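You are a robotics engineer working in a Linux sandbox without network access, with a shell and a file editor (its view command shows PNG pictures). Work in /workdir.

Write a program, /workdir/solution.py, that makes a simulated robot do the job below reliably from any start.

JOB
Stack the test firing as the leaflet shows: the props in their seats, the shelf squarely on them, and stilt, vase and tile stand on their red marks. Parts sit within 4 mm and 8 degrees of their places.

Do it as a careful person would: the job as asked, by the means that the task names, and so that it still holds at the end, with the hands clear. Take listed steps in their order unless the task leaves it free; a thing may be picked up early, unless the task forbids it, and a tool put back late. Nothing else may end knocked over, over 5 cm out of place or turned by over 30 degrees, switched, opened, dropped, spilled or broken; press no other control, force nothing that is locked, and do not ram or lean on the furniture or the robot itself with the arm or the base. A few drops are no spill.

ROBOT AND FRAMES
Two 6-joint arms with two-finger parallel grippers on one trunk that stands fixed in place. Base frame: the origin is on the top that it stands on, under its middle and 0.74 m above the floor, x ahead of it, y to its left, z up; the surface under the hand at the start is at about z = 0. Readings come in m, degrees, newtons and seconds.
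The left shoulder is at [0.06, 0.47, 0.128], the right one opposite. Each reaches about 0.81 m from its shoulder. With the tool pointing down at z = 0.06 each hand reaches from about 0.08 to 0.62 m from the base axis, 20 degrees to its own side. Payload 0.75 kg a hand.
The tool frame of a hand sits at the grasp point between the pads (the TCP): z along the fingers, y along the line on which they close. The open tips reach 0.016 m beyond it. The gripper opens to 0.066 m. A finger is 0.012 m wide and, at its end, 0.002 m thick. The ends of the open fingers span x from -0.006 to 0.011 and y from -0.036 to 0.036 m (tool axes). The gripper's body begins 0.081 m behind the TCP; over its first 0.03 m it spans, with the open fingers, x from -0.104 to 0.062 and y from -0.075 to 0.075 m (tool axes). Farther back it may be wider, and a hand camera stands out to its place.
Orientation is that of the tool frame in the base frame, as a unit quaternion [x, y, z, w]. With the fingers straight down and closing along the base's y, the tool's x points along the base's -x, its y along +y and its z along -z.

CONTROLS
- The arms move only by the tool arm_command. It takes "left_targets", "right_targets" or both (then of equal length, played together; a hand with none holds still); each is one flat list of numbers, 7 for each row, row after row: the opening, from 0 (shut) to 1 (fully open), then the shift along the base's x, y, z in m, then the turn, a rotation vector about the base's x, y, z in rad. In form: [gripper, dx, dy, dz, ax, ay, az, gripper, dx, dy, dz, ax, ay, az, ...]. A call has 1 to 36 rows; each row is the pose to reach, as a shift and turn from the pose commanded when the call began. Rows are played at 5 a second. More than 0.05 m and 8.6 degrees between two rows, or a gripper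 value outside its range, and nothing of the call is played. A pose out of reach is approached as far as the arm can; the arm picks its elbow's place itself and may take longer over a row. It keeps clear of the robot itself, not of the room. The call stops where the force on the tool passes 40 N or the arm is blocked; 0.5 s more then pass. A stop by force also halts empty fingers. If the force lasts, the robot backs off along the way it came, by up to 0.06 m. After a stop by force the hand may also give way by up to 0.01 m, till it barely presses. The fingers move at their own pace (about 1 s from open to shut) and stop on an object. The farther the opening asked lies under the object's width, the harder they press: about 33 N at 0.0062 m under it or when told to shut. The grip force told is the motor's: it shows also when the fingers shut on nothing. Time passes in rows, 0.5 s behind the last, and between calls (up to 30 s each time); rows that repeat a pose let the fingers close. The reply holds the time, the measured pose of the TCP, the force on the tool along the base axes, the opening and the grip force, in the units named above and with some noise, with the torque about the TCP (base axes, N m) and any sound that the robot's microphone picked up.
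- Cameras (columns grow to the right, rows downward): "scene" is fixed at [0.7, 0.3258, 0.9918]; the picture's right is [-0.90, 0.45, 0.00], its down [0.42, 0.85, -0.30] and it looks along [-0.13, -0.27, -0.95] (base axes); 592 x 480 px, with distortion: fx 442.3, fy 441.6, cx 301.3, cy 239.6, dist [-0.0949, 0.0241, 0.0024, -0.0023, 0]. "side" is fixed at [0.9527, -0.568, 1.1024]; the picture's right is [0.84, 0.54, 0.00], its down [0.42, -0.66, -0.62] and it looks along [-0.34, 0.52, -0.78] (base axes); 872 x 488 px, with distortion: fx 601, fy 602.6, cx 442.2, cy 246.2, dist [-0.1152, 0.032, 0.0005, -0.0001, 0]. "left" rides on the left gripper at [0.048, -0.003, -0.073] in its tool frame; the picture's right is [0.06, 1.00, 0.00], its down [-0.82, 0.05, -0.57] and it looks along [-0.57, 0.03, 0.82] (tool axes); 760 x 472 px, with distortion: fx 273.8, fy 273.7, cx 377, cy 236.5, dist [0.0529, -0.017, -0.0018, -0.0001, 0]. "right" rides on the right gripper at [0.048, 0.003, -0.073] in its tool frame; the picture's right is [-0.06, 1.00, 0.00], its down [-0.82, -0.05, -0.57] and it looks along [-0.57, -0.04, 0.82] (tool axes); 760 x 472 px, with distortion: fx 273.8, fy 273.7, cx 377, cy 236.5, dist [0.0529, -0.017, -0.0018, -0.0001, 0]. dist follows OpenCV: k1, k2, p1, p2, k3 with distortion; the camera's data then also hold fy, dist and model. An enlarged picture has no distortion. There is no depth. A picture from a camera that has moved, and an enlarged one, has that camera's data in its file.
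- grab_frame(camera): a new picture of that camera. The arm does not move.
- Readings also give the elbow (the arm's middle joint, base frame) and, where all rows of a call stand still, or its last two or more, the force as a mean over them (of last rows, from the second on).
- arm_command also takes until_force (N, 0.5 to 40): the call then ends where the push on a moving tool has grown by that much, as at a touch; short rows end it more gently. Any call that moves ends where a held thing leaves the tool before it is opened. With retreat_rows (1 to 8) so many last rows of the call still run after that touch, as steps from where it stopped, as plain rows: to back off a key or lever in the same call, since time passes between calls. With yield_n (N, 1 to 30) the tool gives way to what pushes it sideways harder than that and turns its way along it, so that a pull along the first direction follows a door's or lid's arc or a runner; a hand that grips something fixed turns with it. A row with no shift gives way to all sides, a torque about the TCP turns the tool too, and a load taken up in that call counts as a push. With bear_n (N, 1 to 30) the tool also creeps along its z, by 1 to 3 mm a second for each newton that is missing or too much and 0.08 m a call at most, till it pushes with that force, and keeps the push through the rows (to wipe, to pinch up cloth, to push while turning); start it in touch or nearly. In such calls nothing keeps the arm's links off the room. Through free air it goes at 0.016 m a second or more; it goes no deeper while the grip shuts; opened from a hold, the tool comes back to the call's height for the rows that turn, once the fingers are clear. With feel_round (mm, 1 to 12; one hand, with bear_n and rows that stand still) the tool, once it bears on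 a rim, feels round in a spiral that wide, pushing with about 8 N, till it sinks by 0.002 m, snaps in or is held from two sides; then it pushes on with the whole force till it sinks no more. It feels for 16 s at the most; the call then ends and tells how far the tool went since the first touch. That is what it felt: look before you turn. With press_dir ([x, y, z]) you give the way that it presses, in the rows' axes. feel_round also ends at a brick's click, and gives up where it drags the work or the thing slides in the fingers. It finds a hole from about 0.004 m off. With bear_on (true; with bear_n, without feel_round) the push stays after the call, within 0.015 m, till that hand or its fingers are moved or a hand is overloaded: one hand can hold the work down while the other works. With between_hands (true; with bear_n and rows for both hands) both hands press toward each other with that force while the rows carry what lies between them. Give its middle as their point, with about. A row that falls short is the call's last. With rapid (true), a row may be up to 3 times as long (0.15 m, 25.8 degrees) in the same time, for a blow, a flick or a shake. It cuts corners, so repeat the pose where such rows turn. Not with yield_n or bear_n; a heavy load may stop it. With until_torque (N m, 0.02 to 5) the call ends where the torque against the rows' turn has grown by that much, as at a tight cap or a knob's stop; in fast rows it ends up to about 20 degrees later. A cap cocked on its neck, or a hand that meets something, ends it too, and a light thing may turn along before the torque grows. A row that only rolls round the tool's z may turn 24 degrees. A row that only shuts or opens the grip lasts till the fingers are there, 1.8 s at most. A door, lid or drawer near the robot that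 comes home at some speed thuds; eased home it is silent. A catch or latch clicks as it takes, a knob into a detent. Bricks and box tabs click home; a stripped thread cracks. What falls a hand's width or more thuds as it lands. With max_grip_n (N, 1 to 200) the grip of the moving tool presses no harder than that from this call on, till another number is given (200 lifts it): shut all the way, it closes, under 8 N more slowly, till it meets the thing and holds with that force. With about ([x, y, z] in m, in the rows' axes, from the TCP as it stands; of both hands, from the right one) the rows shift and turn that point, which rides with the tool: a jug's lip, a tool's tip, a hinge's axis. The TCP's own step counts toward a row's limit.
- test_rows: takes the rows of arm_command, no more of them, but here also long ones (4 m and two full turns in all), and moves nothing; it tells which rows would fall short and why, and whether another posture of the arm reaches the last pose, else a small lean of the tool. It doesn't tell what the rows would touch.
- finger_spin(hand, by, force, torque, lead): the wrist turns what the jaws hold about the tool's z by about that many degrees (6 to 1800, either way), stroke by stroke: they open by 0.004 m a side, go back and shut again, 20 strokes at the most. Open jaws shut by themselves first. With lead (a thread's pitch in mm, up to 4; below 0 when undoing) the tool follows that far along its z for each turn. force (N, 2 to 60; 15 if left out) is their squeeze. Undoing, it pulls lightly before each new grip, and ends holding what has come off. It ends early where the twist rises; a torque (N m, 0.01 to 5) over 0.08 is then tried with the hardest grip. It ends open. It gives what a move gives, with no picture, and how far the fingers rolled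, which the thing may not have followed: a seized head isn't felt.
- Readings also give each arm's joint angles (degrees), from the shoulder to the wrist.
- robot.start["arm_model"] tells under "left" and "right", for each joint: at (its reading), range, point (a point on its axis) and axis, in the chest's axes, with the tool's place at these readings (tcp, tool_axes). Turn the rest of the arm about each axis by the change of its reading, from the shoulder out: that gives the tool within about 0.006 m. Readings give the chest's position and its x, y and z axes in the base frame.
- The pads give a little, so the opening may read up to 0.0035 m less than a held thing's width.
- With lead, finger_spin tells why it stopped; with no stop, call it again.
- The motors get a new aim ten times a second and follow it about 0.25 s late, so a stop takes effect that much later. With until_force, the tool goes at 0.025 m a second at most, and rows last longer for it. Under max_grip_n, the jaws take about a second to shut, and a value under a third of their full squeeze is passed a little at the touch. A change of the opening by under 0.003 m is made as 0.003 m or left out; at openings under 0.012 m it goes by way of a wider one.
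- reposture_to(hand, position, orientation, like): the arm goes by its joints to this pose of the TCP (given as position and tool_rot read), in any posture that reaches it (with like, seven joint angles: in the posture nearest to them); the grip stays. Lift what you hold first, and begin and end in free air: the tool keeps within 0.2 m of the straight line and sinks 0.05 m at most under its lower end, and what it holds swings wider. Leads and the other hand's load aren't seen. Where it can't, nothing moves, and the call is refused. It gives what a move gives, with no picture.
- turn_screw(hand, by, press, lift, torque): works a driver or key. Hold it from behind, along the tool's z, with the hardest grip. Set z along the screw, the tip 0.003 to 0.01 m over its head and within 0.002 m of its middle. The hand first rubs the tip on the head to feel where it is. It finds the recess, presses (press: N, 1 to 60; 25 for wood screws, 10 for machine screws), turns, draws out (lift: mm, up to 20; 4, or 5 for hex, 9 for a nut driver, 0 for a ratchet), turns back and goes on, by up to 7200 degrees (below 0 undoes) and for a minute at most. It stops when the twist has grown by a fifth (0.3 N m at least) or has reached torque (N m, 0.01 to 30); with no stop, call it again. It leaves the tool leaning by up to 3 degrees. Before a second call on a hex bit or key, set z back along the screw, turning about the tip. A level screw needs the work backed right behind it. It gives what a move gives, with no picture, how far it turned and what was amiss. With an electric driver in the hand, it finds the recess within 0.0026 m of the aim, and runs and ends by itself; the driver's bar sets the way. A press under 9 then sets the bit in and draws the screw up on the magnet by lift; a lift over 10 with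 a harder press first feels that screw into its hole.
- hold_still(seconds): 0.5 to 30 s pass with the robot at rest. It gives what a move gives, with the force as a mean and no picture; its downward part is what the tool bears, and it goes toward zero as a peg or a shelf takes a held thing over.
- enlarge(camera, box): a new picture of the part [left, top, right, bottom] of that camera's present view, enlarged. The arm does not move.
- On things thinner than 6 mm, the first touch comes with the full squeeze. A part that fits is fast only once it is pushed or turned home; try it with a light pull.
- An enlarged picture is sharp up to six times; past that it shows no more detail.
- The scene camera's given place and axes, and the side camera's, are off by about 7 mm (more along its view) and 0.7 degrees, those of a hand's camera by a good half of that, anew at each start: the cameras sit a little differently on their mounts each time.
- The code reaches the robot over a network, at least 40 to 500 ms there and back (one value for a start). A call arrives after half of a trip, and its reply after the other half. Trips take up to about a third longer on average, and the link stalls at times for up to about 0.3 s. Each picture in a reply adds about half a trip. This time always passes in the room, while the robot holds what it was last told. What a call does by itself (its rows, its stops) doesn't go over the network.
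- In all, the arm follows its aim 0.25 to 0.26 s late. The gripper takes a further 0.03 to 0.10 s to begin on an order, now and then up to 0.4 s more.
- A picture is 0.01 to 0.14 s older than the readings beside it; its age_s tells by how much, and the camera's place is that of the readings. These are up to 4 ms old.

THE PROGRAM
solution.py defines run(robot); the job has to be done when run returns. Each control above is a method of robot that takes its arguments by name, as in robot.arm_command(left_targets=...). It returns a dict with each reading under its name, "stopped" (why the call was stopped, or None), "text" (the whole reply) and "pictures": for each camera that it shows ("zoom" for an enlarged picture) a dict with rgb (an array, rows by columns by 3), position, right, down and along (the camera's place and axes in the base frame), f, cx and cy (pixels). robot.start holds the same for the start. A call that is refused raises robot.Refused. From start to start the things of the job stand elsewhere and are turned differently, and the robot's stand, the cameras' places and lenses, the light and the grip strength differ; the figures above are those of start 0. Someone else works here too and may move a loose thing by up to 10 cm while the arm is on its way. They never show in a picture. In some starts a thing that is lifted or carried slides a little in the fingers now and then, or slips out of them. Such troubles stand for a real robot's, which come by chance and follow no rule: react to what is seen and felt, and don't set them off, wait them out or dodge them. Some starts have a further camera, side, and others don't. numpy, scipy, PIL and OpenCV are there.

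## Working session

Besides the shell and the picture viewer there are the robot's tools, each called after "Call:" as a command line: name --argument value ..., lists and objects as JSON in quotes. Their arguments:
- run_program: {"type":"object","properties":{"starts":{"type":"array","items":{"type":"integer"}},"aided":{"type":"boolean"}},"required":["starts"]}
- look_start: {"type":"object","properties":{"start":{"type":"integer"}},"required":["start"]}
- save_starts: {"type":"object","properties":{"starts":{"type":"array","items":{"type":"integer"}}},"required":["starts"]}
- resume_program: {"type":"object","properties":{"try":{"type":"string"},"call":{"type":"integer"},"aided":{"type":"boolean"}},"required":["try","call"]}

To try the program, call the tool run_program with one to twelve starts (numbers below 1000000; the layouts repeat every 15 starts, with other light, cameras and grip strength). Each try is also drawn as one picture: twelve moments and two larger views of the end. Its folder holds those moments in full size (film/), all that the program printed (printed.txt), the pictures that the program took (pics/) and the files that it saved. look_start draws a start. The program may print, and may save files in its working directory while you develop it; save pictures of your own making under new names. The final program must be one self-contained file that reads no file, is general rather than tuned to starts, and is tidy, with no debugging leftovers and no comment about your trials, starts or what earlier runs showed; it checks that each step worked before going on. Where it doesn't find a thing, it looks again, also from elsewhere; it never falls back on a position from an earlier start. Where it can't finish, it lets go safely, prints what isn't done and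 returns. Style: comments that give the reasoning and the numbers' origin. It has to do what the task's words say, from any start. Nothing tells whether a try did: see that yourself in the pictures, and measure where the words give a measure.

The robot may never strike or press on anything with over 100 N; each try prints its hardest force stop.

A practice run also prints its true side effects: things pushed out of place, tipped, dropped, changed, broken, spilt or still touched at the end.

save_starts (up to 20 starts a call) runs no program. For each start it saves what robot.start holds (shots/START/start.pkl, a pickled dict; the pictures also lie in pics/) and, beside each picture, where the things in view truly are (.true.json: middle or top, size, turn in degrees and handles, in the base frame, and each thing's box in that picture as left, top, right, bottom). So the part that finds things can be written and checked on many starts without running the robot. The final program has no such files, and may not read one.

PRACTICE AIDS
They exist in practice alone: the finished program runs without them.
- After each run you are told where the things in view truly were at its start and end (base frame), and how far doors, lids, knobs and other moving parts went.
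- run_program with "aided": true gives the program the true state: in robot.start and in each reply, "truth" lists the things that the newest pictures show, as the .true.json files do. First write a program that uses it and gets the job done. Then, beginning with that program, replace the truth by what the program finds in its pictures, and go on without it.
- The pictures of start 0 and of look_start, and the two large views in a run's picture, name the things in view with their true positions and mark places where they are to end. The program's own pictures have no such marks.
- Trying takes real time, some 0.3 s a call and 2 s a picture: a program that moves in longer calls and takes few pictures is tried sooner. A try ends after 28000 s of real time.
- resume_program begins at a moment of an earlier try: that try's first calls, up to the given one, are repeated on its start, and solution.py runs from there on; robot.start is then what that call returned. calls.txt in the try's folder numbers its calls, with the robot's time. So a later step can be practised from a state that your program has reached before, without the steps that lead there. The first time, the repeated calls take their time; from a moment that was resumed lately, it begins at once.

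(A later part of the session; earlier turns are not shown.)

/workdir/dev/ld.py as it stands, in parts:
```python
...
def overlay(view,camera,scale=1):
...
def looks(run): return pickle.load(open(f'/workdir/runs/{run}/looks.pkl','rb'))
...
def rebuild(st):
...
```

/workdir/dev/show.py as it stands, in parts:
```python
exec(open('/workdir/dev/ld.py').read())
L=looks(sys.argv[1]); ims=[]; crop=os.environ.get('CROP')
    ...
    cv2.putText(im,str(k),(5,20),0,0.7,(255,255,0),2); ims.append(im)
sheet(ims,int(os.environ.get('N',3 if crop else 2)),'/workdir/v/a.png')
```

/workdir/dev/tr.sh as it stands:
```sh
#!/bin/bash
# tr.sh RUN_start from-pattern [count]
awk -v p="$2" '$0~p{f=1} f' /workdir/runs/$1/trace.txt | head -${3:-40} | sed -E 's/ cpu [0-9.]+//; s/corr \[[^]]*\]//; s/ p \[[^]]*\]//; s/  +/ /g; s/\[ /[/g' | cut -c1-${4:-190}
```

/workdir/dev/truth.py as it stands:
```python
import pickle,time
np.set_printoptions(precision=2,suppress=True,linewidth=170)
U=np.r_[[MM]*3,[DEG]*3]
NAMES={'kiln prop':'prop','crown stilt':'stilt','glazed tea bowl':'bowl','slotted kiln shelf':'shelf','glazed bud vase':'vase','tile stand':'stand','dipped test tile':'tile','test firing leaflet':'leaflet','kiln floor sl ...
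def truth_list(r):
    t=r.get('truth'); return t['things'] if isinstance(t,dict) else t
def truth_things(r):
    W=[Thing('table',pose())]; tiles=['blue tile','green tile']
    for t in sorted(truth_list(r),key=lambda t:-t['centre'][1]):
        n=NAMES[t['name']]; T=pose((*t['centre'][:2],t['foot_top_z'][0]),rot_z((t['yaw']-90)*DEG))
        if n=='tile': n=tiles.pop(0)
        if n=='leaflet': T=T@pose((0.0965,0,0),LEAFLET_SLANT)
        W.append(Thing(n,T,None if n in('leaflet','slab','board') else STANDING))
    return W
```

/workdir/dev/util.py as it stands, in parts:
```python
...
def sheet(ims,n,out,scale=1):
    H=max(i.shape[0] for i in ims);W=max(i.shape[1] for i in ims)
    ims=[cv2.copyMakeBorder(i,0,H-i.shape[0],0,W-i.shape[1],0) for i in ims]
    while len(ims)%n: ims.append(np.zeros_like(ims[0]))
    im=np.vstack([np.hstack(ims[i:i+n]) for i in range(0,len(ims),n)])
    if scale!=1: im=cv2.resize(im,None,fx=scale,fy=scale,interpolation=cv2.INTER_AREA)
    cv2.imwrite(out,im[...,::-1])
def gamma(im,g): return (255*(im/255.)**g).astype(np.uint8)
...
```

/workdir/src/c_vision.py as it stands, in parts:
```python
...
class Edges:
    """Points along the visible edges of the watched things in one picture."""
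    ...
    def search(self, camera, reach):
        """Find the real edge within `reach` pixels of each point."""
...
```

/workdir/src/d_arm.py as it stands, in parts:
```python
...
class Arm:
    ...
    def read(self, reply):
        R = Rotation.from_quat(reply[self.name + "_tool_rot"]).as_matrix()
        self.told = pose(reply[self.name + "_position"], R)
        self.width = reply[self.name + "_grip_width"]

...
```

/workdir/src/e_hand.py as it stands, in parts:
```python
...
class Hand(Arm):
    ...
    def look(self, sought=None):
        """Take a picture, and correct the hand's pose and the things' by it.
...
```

Call:
run_program --starts '[1,2,3,4,5,6,7,8]' --aided true

```text
start 1: the program ran to its end; ended at 698 s after 312 calls; force stops 0; side effects: none; picture: runs/030_start1/film.png
truly, at the start (base frame, m): kiln prop middle [0.54, -0.205, 0.044], turned 90.0 degrees; kiln prop middle [0.528, -0.143, 0.044], turned 90.0 degrees; kiln prop middle [0.54, -0.081, 0.044], turned 90.0 degrees; crown stilt middle [0.54, 0.25, 0.019], turned 90.0 degrees; glazed tea bowl middle [0.54, 0.345, 0.03], turned 90.0 degrees; slotted kiln shelf middle [0.4, 0.325, 0.047], turned 90.0 degrees; glazed bud vase middle [0.385, -0.2, 0.047], turned 90.0 degrees; tile stand middle [0.457, -0.11, 0.021], turned 90.0 degrees; dipped test tile middle [0.37, -0.06, 0.042], turned 90.0 degrees; dipped test tile middle [0.37, -0.12, 0.042], turned 90.0 degrees; test firing leaflet middle [0.19, 0.134, 0.133], turned 88.0 degrees; kiln floor slab middle [0.435, 0.09, 0.027], turned 90.0 degrees; kiln ware board middle [0.455, 0.09, 0.021], turned 90.0 degrees
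truly, at the end (base frame, m): kiln prop middle [0.546, -0.096, 0.024], turned -69.0 degrees; kiln prop middle [0.394, 0.11, 0.054], turned 130.0 degrees; kiln prop middle [0.568, 0.219, 0.024], turned -60.0 degrees; crown stilt middle [0.449, 0.158, 0.049], turned 73.0 degrees; glazed tea bowl middle [0.461, 0.222, 0.03], turned -88.0 degrees; slotted kiln shelf middle [0.441, -0.007, 0.047], turned 95.0 degrees; glazed bud vase middle [0.291, -0.071, 0.023], turned 177.0 degrees; tile stand middle [0.413, -0.275, 0.009], turned 9.0 degrees; dipped test tile middle [0.366, -0.06, 0.042], turned 90.0 degrees; dipped test tile middle [0.431, -0.037, 0.016], turned -87.0 degrees
the right camera does not show what was expected
SURVEY moved prop [477.01  27.95  70.  ] -> [546. -96.  24.] yaw -69.0 tilt 90
Traceback (most recent call last):
  File "solution.py", line 1456, in run
    try: _run(spy)
         ~~~~^^^^^
  File "solution.py", line 1352, in run
    Job(robot).run()
    ~~~~~~~~~~~~~~^^
  File "solution.py", line 1348, in run
    self.bench.survey()
    ~~~~~~~~~~~~~~~~~^^
  File "solution.py", line 1389, in _survey
    if x['tilt']>10: raise SystemError('lying')
                     ^^^^^^^^^^^^^^^^^^^^^^^^^^
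SystemError: lying
looks 98 real 409 cpu 64

start 2: the program ran to its end; ended at 705 s after 333 calls; force stops 0; side effects: none; picture: runs/030_start2/film.png
truly, at the start (base frame, m): kiln prop middle [0.54, -0.205, 0.044], turned 90.0 degrees; kiln prop middle [0.528, -0.143, 0.044], turned 90.0 degrees; kiln prop middle [0.54, -0.081, 0.044], turned 90.0 degrees; crown stilt middle [0.54, 0.25, 0.019], turned 90.0 degrees; glazed tea bowl middle [0.54, 0.345, 0.03], turned 90.0 degrees; slotted kiln shelf middle [0.4, 0.325, 0.047], turned 90.0 degrees; glazed bud vase middle [0.385, -0.2, 0.047], turned 90.0 degrees; tile stand middle [0.457, -0.11, 0.021], turned 90.0 degrees; dipped test tile middle [0.37, -0.06, 0.042], turned 90.0 degrees; dipped test tile middle [0.37, -0.12, 0.042], turned 90.0 degrees; test firing leaflet middle [0.167, 0.078, 0.133], turned 93.0 degrees; kiln floor slab middle [0.435, 0.09, 0.027], turned 90.0 degrees; kiln ware board middle [0.455, 0.09, 0.021], turned 90.0 degrees
truly, at the end (base frame, m): kiln prop middle [0.477, 0.028, 0.07], turned 170.0 degrees; kiln prop middle [0.388, 0.09, 0.07], turned 172.0 degrees; kiln prop middle [0.477, 0.152, 0.07], turned 2.0 degrees; crown stilt middle [0.453, 0.09, 0.049], turned -150.0 degrees; glazed tea bowl middle [0.453, 0.09, 0.074], turned -110.0 degrees; slotted kiln shelf middle [0.435, 0.089, 0.107], turned 90.0 degrees; glazed bud vase middle [0.398, 0.089, 0.147], turned 130.0 degrees; tile stand middle [0.477, 0.09, 0.121], turned 90.0 degrees; dipped test tile middle [0.476, 0.072, 0.142], turned 89.0 degrees; dipped test tile middle [0.476, 0.108, 0.142], turned 90.0 degrees
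SURVEY moved stilt [450.5   86.41  49.  ] -> [453.  90.  49.] yaw -150.0 tilt 0
looks 105 real 380 cpu 54

start 3: the program ran to its end; ended at 815 s after 370 calls; force stops 0; side effects: none; picture: runs/030_start3/film.png
truly, at the start (base frame, m): kiln prop middle [0.54, -0.205, 0.044], turned 90.0 degrees; kiln prop middle [0.528, -0.143, 0.044], turned 90.0 degrees; kiln prop middle [0.54, -0.081, 0.044], turned 90.0 degrees; crown stilt middle [0.54, 0.25, 0.019], turned 90.0 degrees; glazed tea bowl middle [0.54, 0.345, 0.03], turned 90.0 degrees; slotted kiln shelf middle [0.4, 0.325, 0.047], turned 90.0 degrees; glazed bud vase middle [0.385, -0.2, 0.047], turned 90.0 degrees; tile stand middle [0.457, -0.11, 0.021], turned 90.0 degrees; dipped test tile middle [0.37, -0.06, 0.042], turned 90.0 degrees; dipped test tile middle [0.37, -0.12, 0.042], turned 90.0 degrees; test firing leaflet middle [0.167, 0.009, 0.133], turned 89.0 degrees; kiln floor slab middle [0.435, 0.09, 0.027], turned 90.0 degrees; kiln ware board middle [0.455, 0.09, 0.021], turned 90.0 degrees
truly, at the end (base frame, m): kiln prop middle [0.478, 0.028, 0.07], turned -148.0 degrees; kiln prop middle [0.388, 0.091, 0.07], turned 170.0 degrees; kiln prop middle [0.477, 0.152, 0.07], turned 13.0 degrees; crown stilt middle [0.453, 0.09, 0.049], turned -29.0 degrees; glazed tea bowl middle [0.454, 0.089, 0.074], turned 159.0 degrees; slotted kiln shelf middle [0.435, 0.09, 0.107], turned 90.0 degrees; glazed bud vase middle [0.399, 0.09, 0.147], turned 130.0 degrees; tile stand middle [0.478, 0.085, 0.121], turned 90.0 degrees; dipped test tile middle [0.478, 0.067, 0.142], turned 89.0 degrees; dipped test tile middle [0.478, 0.104, 0.142], turned 90.0 degrees
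looks 114 real 439 cpu 60

start 4: the program ran to its end; ended at 809 s after 373 calls; force stops 0; side effects: none; picture: runs/030_start4/film.png
truly, at the start (base frame, m): kiln prop middle [0.54, -0.205, 0.044], turned 90.0 degrees; kiln prop middle [0.528, -0.143, 0.044], turned 90.0 degrees; kiln prop middle [0.54, -0.081, 0.044], turned 90.0 degrees; crown stilt middle [0.54, 0.25, 0.019], turned 90.0 degrees; glazed tea bowl middle [0.54, 0.345, 0.03], turned 90.0 degrees; slotted kiln shelf middle [0.4, 0.325, 0.047], turned 90.0 degrees; glazed bud vase middle [0.385, -0.2, 0.047], turned 90.0 degrees; tile stand middle [0.457, -0.11, 0.021], turned 90.0 degrees; dipped test tile middle [0.37, -0.06, 0.042], turned 90.0 degrees; dipped test tile middle [0.37, -0.12, 0.042], turned 90.0 degrees; test firing leaflet middle [0.181, 0.018, 0.133], turned 94.0 degrees; kiln floor slab middle [0.435, 0.09, 0.027], turned 90.0 degrees; kiln ware board middle [0.455, 0.09, 0.021], turned 90.0 degrees
truly, at the end (base frame, m): kiln prop middle [0.477, 0.028, 0.07], turned 178.0 degrees; kiln prop middle [0.388, 0.09, 0.07], turned 170.0 degrees; kiln prop middle [0.478, 0.152, 0.07], turned 52.0 degrees; crown stilt middle [0.452, 0.09, 0.049], turned -161.0 degrees; glazed tea bowl middle [0.453, 0.09, 0.074], turned 160.0 degrees; slotted kiln shelf middle [0.435, 0.09, 0.107], turned 90.0 degrees; glazed bud vase middle [0.397, 0.091, 0.147], turned 150.0 degrees; tile stand middle [0.476, 0.093, 0.121], turned 89.0 degrees; dipped test tile middle [0.476, 0.075, 0.142], turned 88.0 degrees; dipped test tile middle [0.477, 0.11, 0.142], turned 89.0 degrees
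looks 113 real 431 cpu 60

start 5: the program ran to its end; ended at 705 s after 329 calls; force stops 0; side effects: none; picture: runs/030_start5/film.png
truly, at the start (base frame, m): kiln prop middle [0.54, -0.205, 0.044], turned 90.0 degrees; kiln prop middle [0.528, -0.143, 0.044], turned 90.0 degrees; kiln prop middle [0.54, -0.081, 0.044], turned 90.0 degrees; crown stilt middle [0.54, 0.25, 0.019], turned 90.0 degrees; glazed tea bowl middle [0.54, 0.345, 0.03], turned 90.0 degrees; slotted kiln shelf middle [0.4, 0.325, 0.047], turned 90.0 degrees; glazed bud vase middle [0.385, -0.2, 0.047], turned 90.0 degrees; tile stand middle [0.457, -0.11, 0.021], turned 90.0 degrees; dipped test tile middle [0.37, -0.06, 0.042], turned 90.0 degrees; dipped test tile middle [0.37, -0.12, 0.042], turned 90.0 degrees; test firing leaflet middle [0.168, 0.058, 0.133], turned 87.0 degrees; kiln floor slab middle [0.435, 0.09, 0.027], turned 90.0 degrees; kiln ware board middle [0.455, 0.09, 0.021], turned 90.0 degrees
truly, at the end (base frame, m): kiln prop middle [0.477, 0.028, 0.07], turned 140.0 degrees; kiln prop middle [0.388, 0.09, 0.07], turned 150.0 degrees; kiln prop middle [0.477, 0.152, 0.07], turned 11.0 degrees; crown stilt middle [0.454, 0.09, 0.049], turned -30.0 degrees; glazed tea bowl middle [0.455, 0.089, 0.074], turned 160.0 degrees; slotted kiln shelf middle [0.436, 0.09, 0.107], turned 90.0 degrees; glazed bud vase middle [0.4, 0.092, 0.147], turned 130.0 degrees; tile stand middle [0.476, 0.094, 0.121], turned 89.0 degrees; dipped test tile middle [0.476, 0.076, 0.142], turned 89.0 degrees; dipped test tile middle [0.477, 0.112, 0.142], turned 89.0 degrees
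SURVEY moved stilt [453.29  85.98  49.  ] -> [453.  90.  49.] yaw -30.0 tilt 0
looks 104 real 387 cpu 57

start 6: the program ran to its end; ended at 765 s after 363 calls; force stops 0; side effects: none; picture: runs/030_start6/film.png
truly, at the start (base frame, m): kiln prop middle [0.54, -0.205, 0.044], turned 90.0 degrees; kiln prop middle [0.528, -0.143, 0.044], turned 90.0 degrees; kiln prop middle [0.54, -0.081, 0.044], turned 90.0 degrees; crown stilt middle [0.54, 0.25, 0.019], turned 90.0 degrees; glazed tea bowl middle [0.54, 0.345, 0.03], turned 90.0 degrees; slotted kiln shelf middle [0.4, 0.325, 0.047], turned 90.0 degrees; glazed bud vase middle [0.385, -0.2, 0.047], turned 90.0 degrees; tile stand middle [0.457, -0.11, 0.021], turned 90.0 degrees; dipped test tile middle [0.37, -0.06, 0.042], turned 90.0 degrees; dipped test tile middle [0.37, -0.12, 0.042], turned 90.0 degrees; test firing leaflet middle [0.174, 0.041, 0.133], turned 85.0 degrees; kiln floor slab middle [0.435, 0.09, 0.027], turned 90.0 degrees; kiln ware board middle [0.455, 0.09, 0.021], turned 90.0 degrees
truly, at the end (base frame, m): kiln prop middle [0.476, 0.028, 0.07], turned 179.0 degrees; kiln prop middle [0.388, 0.09, 0.07], turned 170.0 degrees; kiln prop middle [0.477, 0.152, 0.07], turned 4.0 degrees; crown stilt middle [0.452, 0.09, 0.049], turned -151.0 degrees; glazed tea bowl middle [0.453, 0.09, 0.074], turned 160.0 degrees; slotted kiln shelf middle [0.435, 0.09, 0.107], turned 90.0 degrees; glazed bud vase middle [0.396, 0.09, 0.147], turned 151.0 degrees; tile stand middle [0.479, 0.088, 0.121], turned 92.0 degrees; dipped test tile middle [0.48, 0.069, 0.142], turned 92.0 degrees; dipped test tile middle [0.478, 0.106, 0.142], turned 93.0 degrees
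looks 113 real 431 cpu 61

start 7: the program ran to its end; ended at 715 s after 372 calls; force stops 0; side effects: none; picture: runs/030_start7/film.png
truly, at the start (base frame, m): kiln prop middle [0.54, -0.205, 0.044], turned 90.0 degrees; kiln prop middle [0.528, -0.143, 0.044], turned 90.0 degrees; kiln prop middle [0.54, -0.081, 0.044], turned 90.0 degrees; crown stilt middle [0.54, 0.25, 0.019], turned 90.0 degrees; glazed tea bowl middle [0.54, 0.345, 0.03], turned 90.0 degrees; slotted kiln shelf middle [0.4, 0.325, 0.047], turned 90.0 degrees; glazed bud vase middle [0.385, -0.2, 0.047], turned 90.0 degrees; tile stand middle [0.457, -0.11, 0.021], turned 90.0 degrees; dipped test tile middle [0.37, -0.06, 0.042], turned 90.0 degrees; dipped test tile middle [0.37, -0.12, 0.042], turned 90.0 degrees; test firing leaflet middle [0.188, 0.105, 0.133], turned 90.0 degrees; kiln floor slab middle [0.435, 0.09, 0.027], turned 90.0 degrees; kiln ware board middle [0.455, 0.09, 0.021], turned 90.0 degrees
truly, at the end (base frame, m): kiln prop middle [0.477, 0.028, 0.07], turned 140.0 degrees; kiln prop middle [0.389, 0.09, 0.07], turned 150.0 degrees; kiln prop middle [0.477, 0.152, 0.07], turned 11.0 degrees; crown stilt middle [0.453, 0.09, 0.049], turned -30.0 degrees; glazed tea bowl middle [0.454, 0.09, 0.074], turned -160.0 degrees; slotted kiln shelf middle [0.435, 0.09, 0.107], turned 90.0 degrees; glazed bud vase middle [0.399, 0.091, 0.147], turned 130.0 degrees; tile stand middle [0.475, 0.092, 0.121], turned 89.0 degrees; dipped test tile middle [0.37, -0.06, 0.042], turned 90.0 degrees; dipped test tile middle [0.475, 0.101, 0.141], turned 89.0 degrees
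SURVEY moved stilt [449.94  87.17  49.  ] -> [453.  90.  49.] yaw -31.0 tilt 0
the green tile does not go in
SURVEY moved green tile [475.31 111.63 164.83] -> [475. 101. 141.] yaw 89.0 tilt 60
Traceback (most recent call last):
  File "solution.py", line 1456, in run
    try: _run(spy)
         ~~~~^^^^^
  File "solution.py", line 1352, in run
    Job(robot).run()
    ~~~~~~~~~~~~~~^^
  File "solution.py", line 1348, in run
    self.bench.survey()
    ~~~~~~~~~~~~~~~~~^^
  File "solution.py", line 1389, in _survey
    if x['tilt']>10: raise SystemError('lying')
                     ^^^^^^^^^^^^^^^^^^^^^^^^^^
SystemError: lying
looks 107 real 421 cpu 54

start 8: the program ran to its end; ended at 647 s after 335 calls; force stops 0; side effects: none; picture: runs/030_start8/film.png
truly, at the start (base frame, m): kiln prop middle [0.54, -0.205, 0.044], turned 90.0 degrees; kiln prop middle [0.528, -0.143, 0.044], turned 90.0 degrees; kiln prop middle [0.54, -0.081, 0.044], turned 90.0 degrees; crown stilt middle [0.54, 0.25, 0.019], turned 90.0 degrees; glazed tea bowl middle [0.54, 0.345, 0.03], turned 90.0 degrees; slotted kiln shelf middle [0.4, 0.325, 0.047], turned 90.0 degrees; glazed bud vase middle [0.385, -0.2, 0.047], turned 90.0 degrees; tile stand middle [0.457, -0.11, 0.021], turned 90.0 degrees; dipped test tile middle [0.37, -0.06, 0.042], turned 90.0 degrees; dipped test tile middle [0.37, -0.12, 0.042], turned 90.0 degrees; kiln floor slab middle [0.435, 0.09, 0.027], turned 90.0 degrees; test firing leaflet middle [0.164, 0.157, 0.133], turned 91.0 degrees; kiln ware board middle [0.455, 0.09, 0.021], turned 90.0 degrees
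truly, at the end (base frame, m): kiln prop middle [0.478, 0.028, 0.07], turned -150.0 degrees; kiln prop middle [0.388, 0.09, 0.07], turned 170.0 degrees; kiln prop middle [0.477, 0.152, 0.07], turned -9.0 degrees; crown stilt middle [0.453, 0.09, 0.049], turned -30.0 degrees; glazed tea bowl middle [0.454, 0.089, 0.074], turned 160.0 degrees; slotted kiln shelf middle [0.436, 0.09, 0.107], turned 90.0 degrees; glazed bud vase middle [0.4, 0.09, 0.147], turned 120.0 degrees; tile stand middle [0.477, 0.09, 0.121], turned 91.0 degrees; dipped test tile middle [0.477, 0.072, 0.142], turned 89.0 degrees; dipped test tile middle [0.477, 0.108, 0.142], turned 91.0 degrees; test firing leaflet middle [0.164, 0.157, 0.133], turned 91.0 degrees
SURVEY moved stilt [451.52  86.08  49.  ] -> [453.  90.  49.] yaw -30.0 tilt 0
SURVEY moved green tile [476.39 102.7  142.03] -> [476. 108. 142.] yaw 93.0 tilt 0
looks 105 real 388 cpu 61
```

```bash
cd /workdir; cat > dev/c.sh <<'EOF'
#!/bin/bash
sed -E 's/ cpu [0-9.]+//; s/ p \[[^]]*\]//; s/  +/ /g; s/\[ /[/g; s/ tilt [0-9]+ dg.*\]//; s/(\.[0-9])[0-9]+/\1/g' | cut -c1-${1:-170}
EOF
chmod +x dev/c.sh; grep -n "TRUE-MOVE\|CARRY" runs/030_start1/trace.txt | sed -n 9,14p | cut -c1-110; tail -34 runs/030_start1/trace.txt | grep -v TRUE-MOVE | dev/c.sh 200; for s in 2 3 4 5 6 7 8; do echo == $s; grep "TRUE-MOVE" runs/030_start$s/trace.txt | cut -c1-80 | head -5; done
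```

```text
205:CARRY stand right cost 3.7 tilt 50 w 26 call 244 t 537
231:CARRY green tile right cost 2.7 tilt 60 w 7 call 273 t 598
254:  TRUE-MOVE tile stand [0.47 0.09 0.12] yaw 91.0 tilt 0 t 651
256:  TRUE-MOVE tile stand [0.47 0.08 0.12] yaw 91.0 tilt 0 t 653
259:  TRUE-MOVE tile stand [0.47 0.08 0.12] yaw 90.0 tilt 0 t 657
261:  TRUE-MOVE tile stand [0.46 0.08 0.12] yaw 96.0 tilt 90 t 660
 slide [14.2 17. 10.7] miss [-20.1 -25. -10.9 0.1 -0.2 -2. ] Fz 7.6
 slide [20.4 25. 2.9] miss [-31.8 -36.6 -23.7 -1.5 0.3 -2.9] Fz 13.5
 look#96 t660 r sh 0.6 corr [0.2 0.6 -0.0 0.1 -0.0 -0.0] | green tile 74 0.7 lean 5.0 est-true [0.4 -0.0 -0.8] yaw -5.1 LOW stand:138:0.2
 slide [31.6 28.1 33. ] miss [-37.7 -66. -51.5 -3.6 0.4 -5.3] Fz 15.9
 slide [38.3 63.1 42.9] miss [-108.4 -136.5 -115.7 -9.2 3.1 -11.3] Fz 7.5
 look#97 t672 r sh 0.0 corr [0. 0. 0. 0. 0. 0.] | green tile 74 0.7 lean 9.7 est-true [0.2 -3.8 -22.9] yaw -14.4 LOW stand:138:0.2
 fingers 24 -> 23.8 moved [-0.9 -0.6 -0.7 -0.1 -0.0 0.2] F [-0.7 -0.6 0.2]
 slide [-2.1 -25.8 23.6] miss [75.7 93.8 -14.8 -2.1 5.4 3.3] Fz 14.3
 travel right [-17.7 -18.3 107.1 0. 91.1 -17.7] miss [123.4 -94.6 59.8 -11.6 -12.1 -90.1] w 23.8 F [-6.3 2.7 -3.8]
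SURVEY moved prop
== 2
== 3
  TRUE-MOVE tile stand [0.48 0.09 0.12] yaw 89.0 tilt 0 t 792
== 4
== 5
  TRUE-MOVE tile stand [0.48 0.1  0.12] yaw 89.0 tilt 0 t 682
== 6
  TRUE-MOVE test firing leaflet [0.17 0.04 0.13] yaw 86.0 tilt 0 t 638
  TRUE-MOVE tile stand [0.48 0.09 0.12] yaw 90.0 tilt 0 t 670
== 7
== 8
```

```bash
cd /workdir && sed -n 240,262p runs/030_start1/trace.txt | dev/c.sh 170; echo; dev/tr.sh 030_start7 "CARRY green" 50 250 | tail -39 | sed -E 's/corr.*\|/|/' | dev/c.sh 150
```

```text
 look#89 t622 r sh 0.7 corr [-0.0 -0.2 -0.1 -0. 0.0 0.0] | green tile 65 0.5 lean 0.0 est-true [0.0 -1.5 -0. ] yaw 0.2 tilt 0 
 slide [0. 0. 22.] miss [0.5 -0.3 0.5 -0. -0.2 -0.1] Fz -4.0
 look#90 t626 r sh 0.7 corr [0.0 0.0 0.3 0.0 -0.0 0.0] | green tile 78 0.7 lean 0.4 est-true [0.5 -2.6 0.0] yaw 0.4 LOW leaflet:85:0.3
 PUT call 285
 travel right [43.7 51.4 35.6 50.7 53.6 -64.0] miss [-0.0 0.0 3.4 0.1 -0.3 -0.0] w 5.9 F [-5.2 -5.2 -0.1]
 look#91 t634 r sh 0.6 corr [-0.6 1.0 0.0 0.2 0.0 0.1] | green tile 85 0.6 lean 7.7 est-true [-0.9 -2.6 1.6] yaw 0.6 LOW vase:108:0.4
 slide [2.7 1.2 -6.6] miss [-1.5 -2.3 -5. 0.3 0.2 -0.5] Fz -0.7
 look#92 t637 r sh 0.7 corr [-0.3 0.1 0.3 -0.0 -0.2 0.1] | green tile 79 0.7 lean 0.2 est-true [-0.1 -3.3 2.7] yaw -4.4 
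 slide [0.5 3.6 12.3] miss [-9.2 -11.2 -1.3 0.6 -1.1 0.2] Fz -2.5
 slide [10. 11.7 -6.6] miss [-10.2 -9.2 8.2 0.9 -1.3 0. ] Fz -1.6
 look#93 t643 r sh 0.8 corr [0.1 -0.6 0.8 -0.0 0.1 -0.0] | green tile 79 0.7 lean 1.4 est-true [0.2 -4.9 3.0] yaw -4.7 
 slide [10.8 10.3 -0.9] miss [-12.4 -12.4 -10.1 -0. 0. -0.3] Fz -2.5
 slide [12.5 12.3 2.1] miss [-11.3 -11.4 -2.5 0.6 -0.1 -0.6] Fz 1.1
 look#94 t648 r sh 0.9 corr [0.0 0.2 -0.0 0.0 0. -0. ] | green tile 79 0.7 lean 0.6 est-true [0.4 -4.2 3.4] yaw -5.0 
 TRUE-MOVE tile stand [0.4 0.0 0.1] yaw 91.0 tilt 0 t 651
 slide [10.5 11.4 10.6] miss [-12.3 -14.5 -10.6 0.3 -0.1 -0.9] Fz 2.4
 TRUE-MOVE tile stand [0.4 0.0 0.1] yaw 91.0 tilt 0 t 653
 slide [12.4 14.8 2.6] miss [-13.3 -16.5 -2.9 0.6 -0.6 -1.4] Fz 7.1
 look#95 t653 r sh 0.7 corr [-0.3 0.0 0.1 -0.0 0.0 0.0] | green tile 79 0.7 lean 0.9 est-true [1.0 -3.9 3.4] yaw -4.4 LOW stand:92:0.0
 TRUE-MOVE tile stand [0.4 0.0 0.1] yaw 90.0 tilt 0 t 657
 slide [14.2 17. 10.7] miss [-20.1 -25. -10.9 0.1 -0.2 -2. ] Fz 7.6
 TRUE-MOVE tile stand [0.4 0.0 0.1] yaw 96.0 tilt 90 t 660
 slide [20.4 25. 2.9] miss [-31.8 -36.6 -23.7 -1.5 0.3 -2.9] Fz 13.5

 PUT call 289
 travel right [43.6 47.7 49.0 66.4 46.5 -80.6] miss [3.9 -2.4 1.6 -0.0 -0.4 -0.5] w 6.1 F [1.3 0.9 2.8]
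 look#91 t578 r sh 0.8 | green tile 64 0.8 lean 0.8 est-true [0.4 -2.4 0. ] yaw -0.5 
 slide [-5. 4.3 -5.9] miss [0. -0.9 -1.4 0.1 0.3 -0. ] Fz 1.6
 look#92 t580 r sh 0.8 | green tile 64 0.8 lean 0.3 est-true [0.5 -1.9 0.0] yaw -0.2 
 slide [-0.5 -0.3 -9.9] miss [0.9 1.2 4.1 0.7 -0.2 -0.2] Fz 2.7
 slide [-0.7 -0.6 -5.5] miss [0.4 1.5 5.6 0.9 0.1 -0.2] Fz 5.3
 slide [-0.3 -0.8 15.1] miss [0.1 0.2 -8.9 -0.3 0.1 0. ] Fz -4.2
 slide [-0.2 -0.5 0.8] miss [0.5 1.3 0.8 0. -0.4 0.2] Fz 0.3
 look#93 t588 r sh 0.8 | green tile 64 0.8 lean 0.4 est-true [-0.3 -1.3 -0.0] yaw -0.0 
 slide [-0.5 -0.8 -11.9] miss [1.3 0.8 4.1 0.4 0. -0.2] Fz 4.4
 slide [-1.3 -0.5 -5.5] miss [0.8 1.2 5.5 0.7 0.1 -0.1] Fz 3.3
 slide [-0.9 -0.7 15.1] miss [0.9 -0.2 -7.8 -0.3 0.3 -0.1] Fz -3.4
 slide [-1.1 0. -0.2] miss [-0.1 0.6 0.5 0.2 0.2 0.1] Fz 0.4
 look#94 t596 r sh 0.8 | green tile 64 0.8 lean 0.2 est-true [0.2 -1.6 0.4] yaw -0.3 
 slide [-0.3 -0.5 -11.3] miss [0.1 0.6 4. 0.3 -0.1 0.1] Fz 4.1
 slide [-0.1 -0.3 -5.4] miss [0.9 1.1 5.5 0.5 -0.2 -0.3] Fz 3.4
 slide [-0.7 -0.7 15.2] miss [0.7 0.2 -6.1 -0.6 -0.1 0.1] Fz -3.8
 slide [-0.6 -0.7 -2.1] miss [-1.3 -0.2 -4.6 -0.4 -0. 0.4] Fz -1.8
 look#95 t605 r sh 0.7 | green tile 64 0.7 lean 0.4 est-true [0.1 -1.2 0.4] yaw 0.1 
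 slide [1. 0.8 12.5] miss [0.7 -0.5 -4.3 -0.3 -0.1 0.1] Fz -2.4
 slide [-0.7 0.2 -3.7] miss [1.4 -0.5 0.8 -0.2 -0.1 -0.3] Fz 0.0
 look#96 t609 r sh 0.8 | green tile 64 0.8 lean 0.3 est-true [0.2 -1.7 -0.0] yaw 0.5 
 slide [-1.1 0. -12. ] miss [1.2 -0.3 4.5 0.2 -0.3 -0.3] Fz 2.4
 slide [-0.9 0.4 -5.9] miss [0.3 -0.1 5.5 0.4 -0.1 -0.2] Fz 3.0
 slide [-0.2 0.3 15.1] miss [-0.8 0.4 -4.3 -0.1 0.5 0. ] Fz -3.7
 slide [0.4 -0.4 -3.7] miss [-0.6 0.4 1.9 0.2 0.2 0.2] Fz 0.7
 look#97 t618 r sh 0.8 | green tile 64 0.7 lean 0.3 est-true [-0.2 -1.2 -0.0] yaw -0.2 
 slide [0.2 -0.1 -12.8] miss [-0.1 0.5 4. 0.4 0.1 -0.2] Fz 3.3
 slide [0.1 -0.1 -5.3] miss [0.7 0.8 5.4 0.7 -0.4 -0.1] Fz 1.5
 slide [-0.4 -0.3 15.3] miss [-0.5 -0.6 -4.2 -0.2 0.2 -0.1] Fz -2.9
 slide [0.3 0.4 -3.9] miss [-0.7 -0.3 2.2 0.1 -0. 0.1] Fz 2.0
 look#98 t626 r sh 0.8 | green tile 64 0.8 lean 0.2 est-true [-0.4 -1.0 0.2] yaw -0.2 
 slide [0.4 0.9 -13.1] miss [1.1 -0.2 3.8 0.3 -0. -0.2] Fz 4.5
 slide [-1. 0.5 -5.2] miss [1. 0.4 5.1 0.7 0.1 -0.4] Fz 4.9
 slide [-1. 0.1 15.5] miss [0.8 0.4 0.5 0.1 0.2 -0.1] Fz -2.7
 slide [-0.9 -0.3 -8.5] miss [1.1 0.7 4.1 0.4 0. -0.2] Fz 2.4
 look#99 t635 r sh 0.8 | green tile 64 0.8 lean 0.3 est-true [0.3 -1.7 0.1] yaw 0.4 
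 slide [-1.3 0.3 -15.1] miss [1.1 -0.1 3.6 0.5 -0.5 -0.2] Fz 2.7
```

```bash
cd /workdir && grep "look#9[012]" runs/030_start1/trace.txt | sed -E 's/.*est-true//'; cat > dev/show2.py <<'EOF'
exec(open('/workdir/dev/ld.py').read())
ims=[]; a,b,c,d=[int(x) for x in os.environ.get('CROP','280,110,480,310').split(',')]; sc=int(os.environ.get('SC',2))
for arg in sys.argv[1:]:
    run,k=arg.split(':'); st=looks(run)[int(k)]; h=rebuild(st)
    f=h.look(None if st.get('sought') is None else h.bench.things[st['sought']])
    f.picture.rgb=gamma(f.picture.rgb,0.75)
    e=Edges(f.picture,f.camera,list(f.seen.values()),[f.seen[t] for t in h.bench.watched]); e.search(f.camera,3)
    im=overlay(e,f.camera,sc); im=np.ascontiguousarray(im[b*sc:d*sc,a*sc:c*sc]); cv2.putText(im,arg[3:],(5,20),0,0.6,(255,255,0),2); ims.append(im)
sheet(ims,int(os.environ.get('N',3)),'/workdir/v/a.png')
EOF
SC=3 CROP=300,110,460,290 python dev/show2.py 030_start7:88 030_start7:90 030_start7:94 030_start1:90 030_start1:91 030_start1:92
```

```text
 [ 0.53 -2.69  0.08] yaw 0.4 tilt 0 dg [ 0.39  0.05 -1.11 -0.32  0.45  0.04] LOW leaflet:85:0.39
 [-0.95 -2.63  1.63] yaw 0.6 tilt 1 dg [-2.24 -0.19 -0.49  0.43 -7.08 -1.08] LOW vase:108:0.40
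 [-0.18 -3.39  2.77] yaw -4.4 tilt 7 dg [ 0.35 -1.16 -1.12  4.15  0.03  3.1 ] 
```

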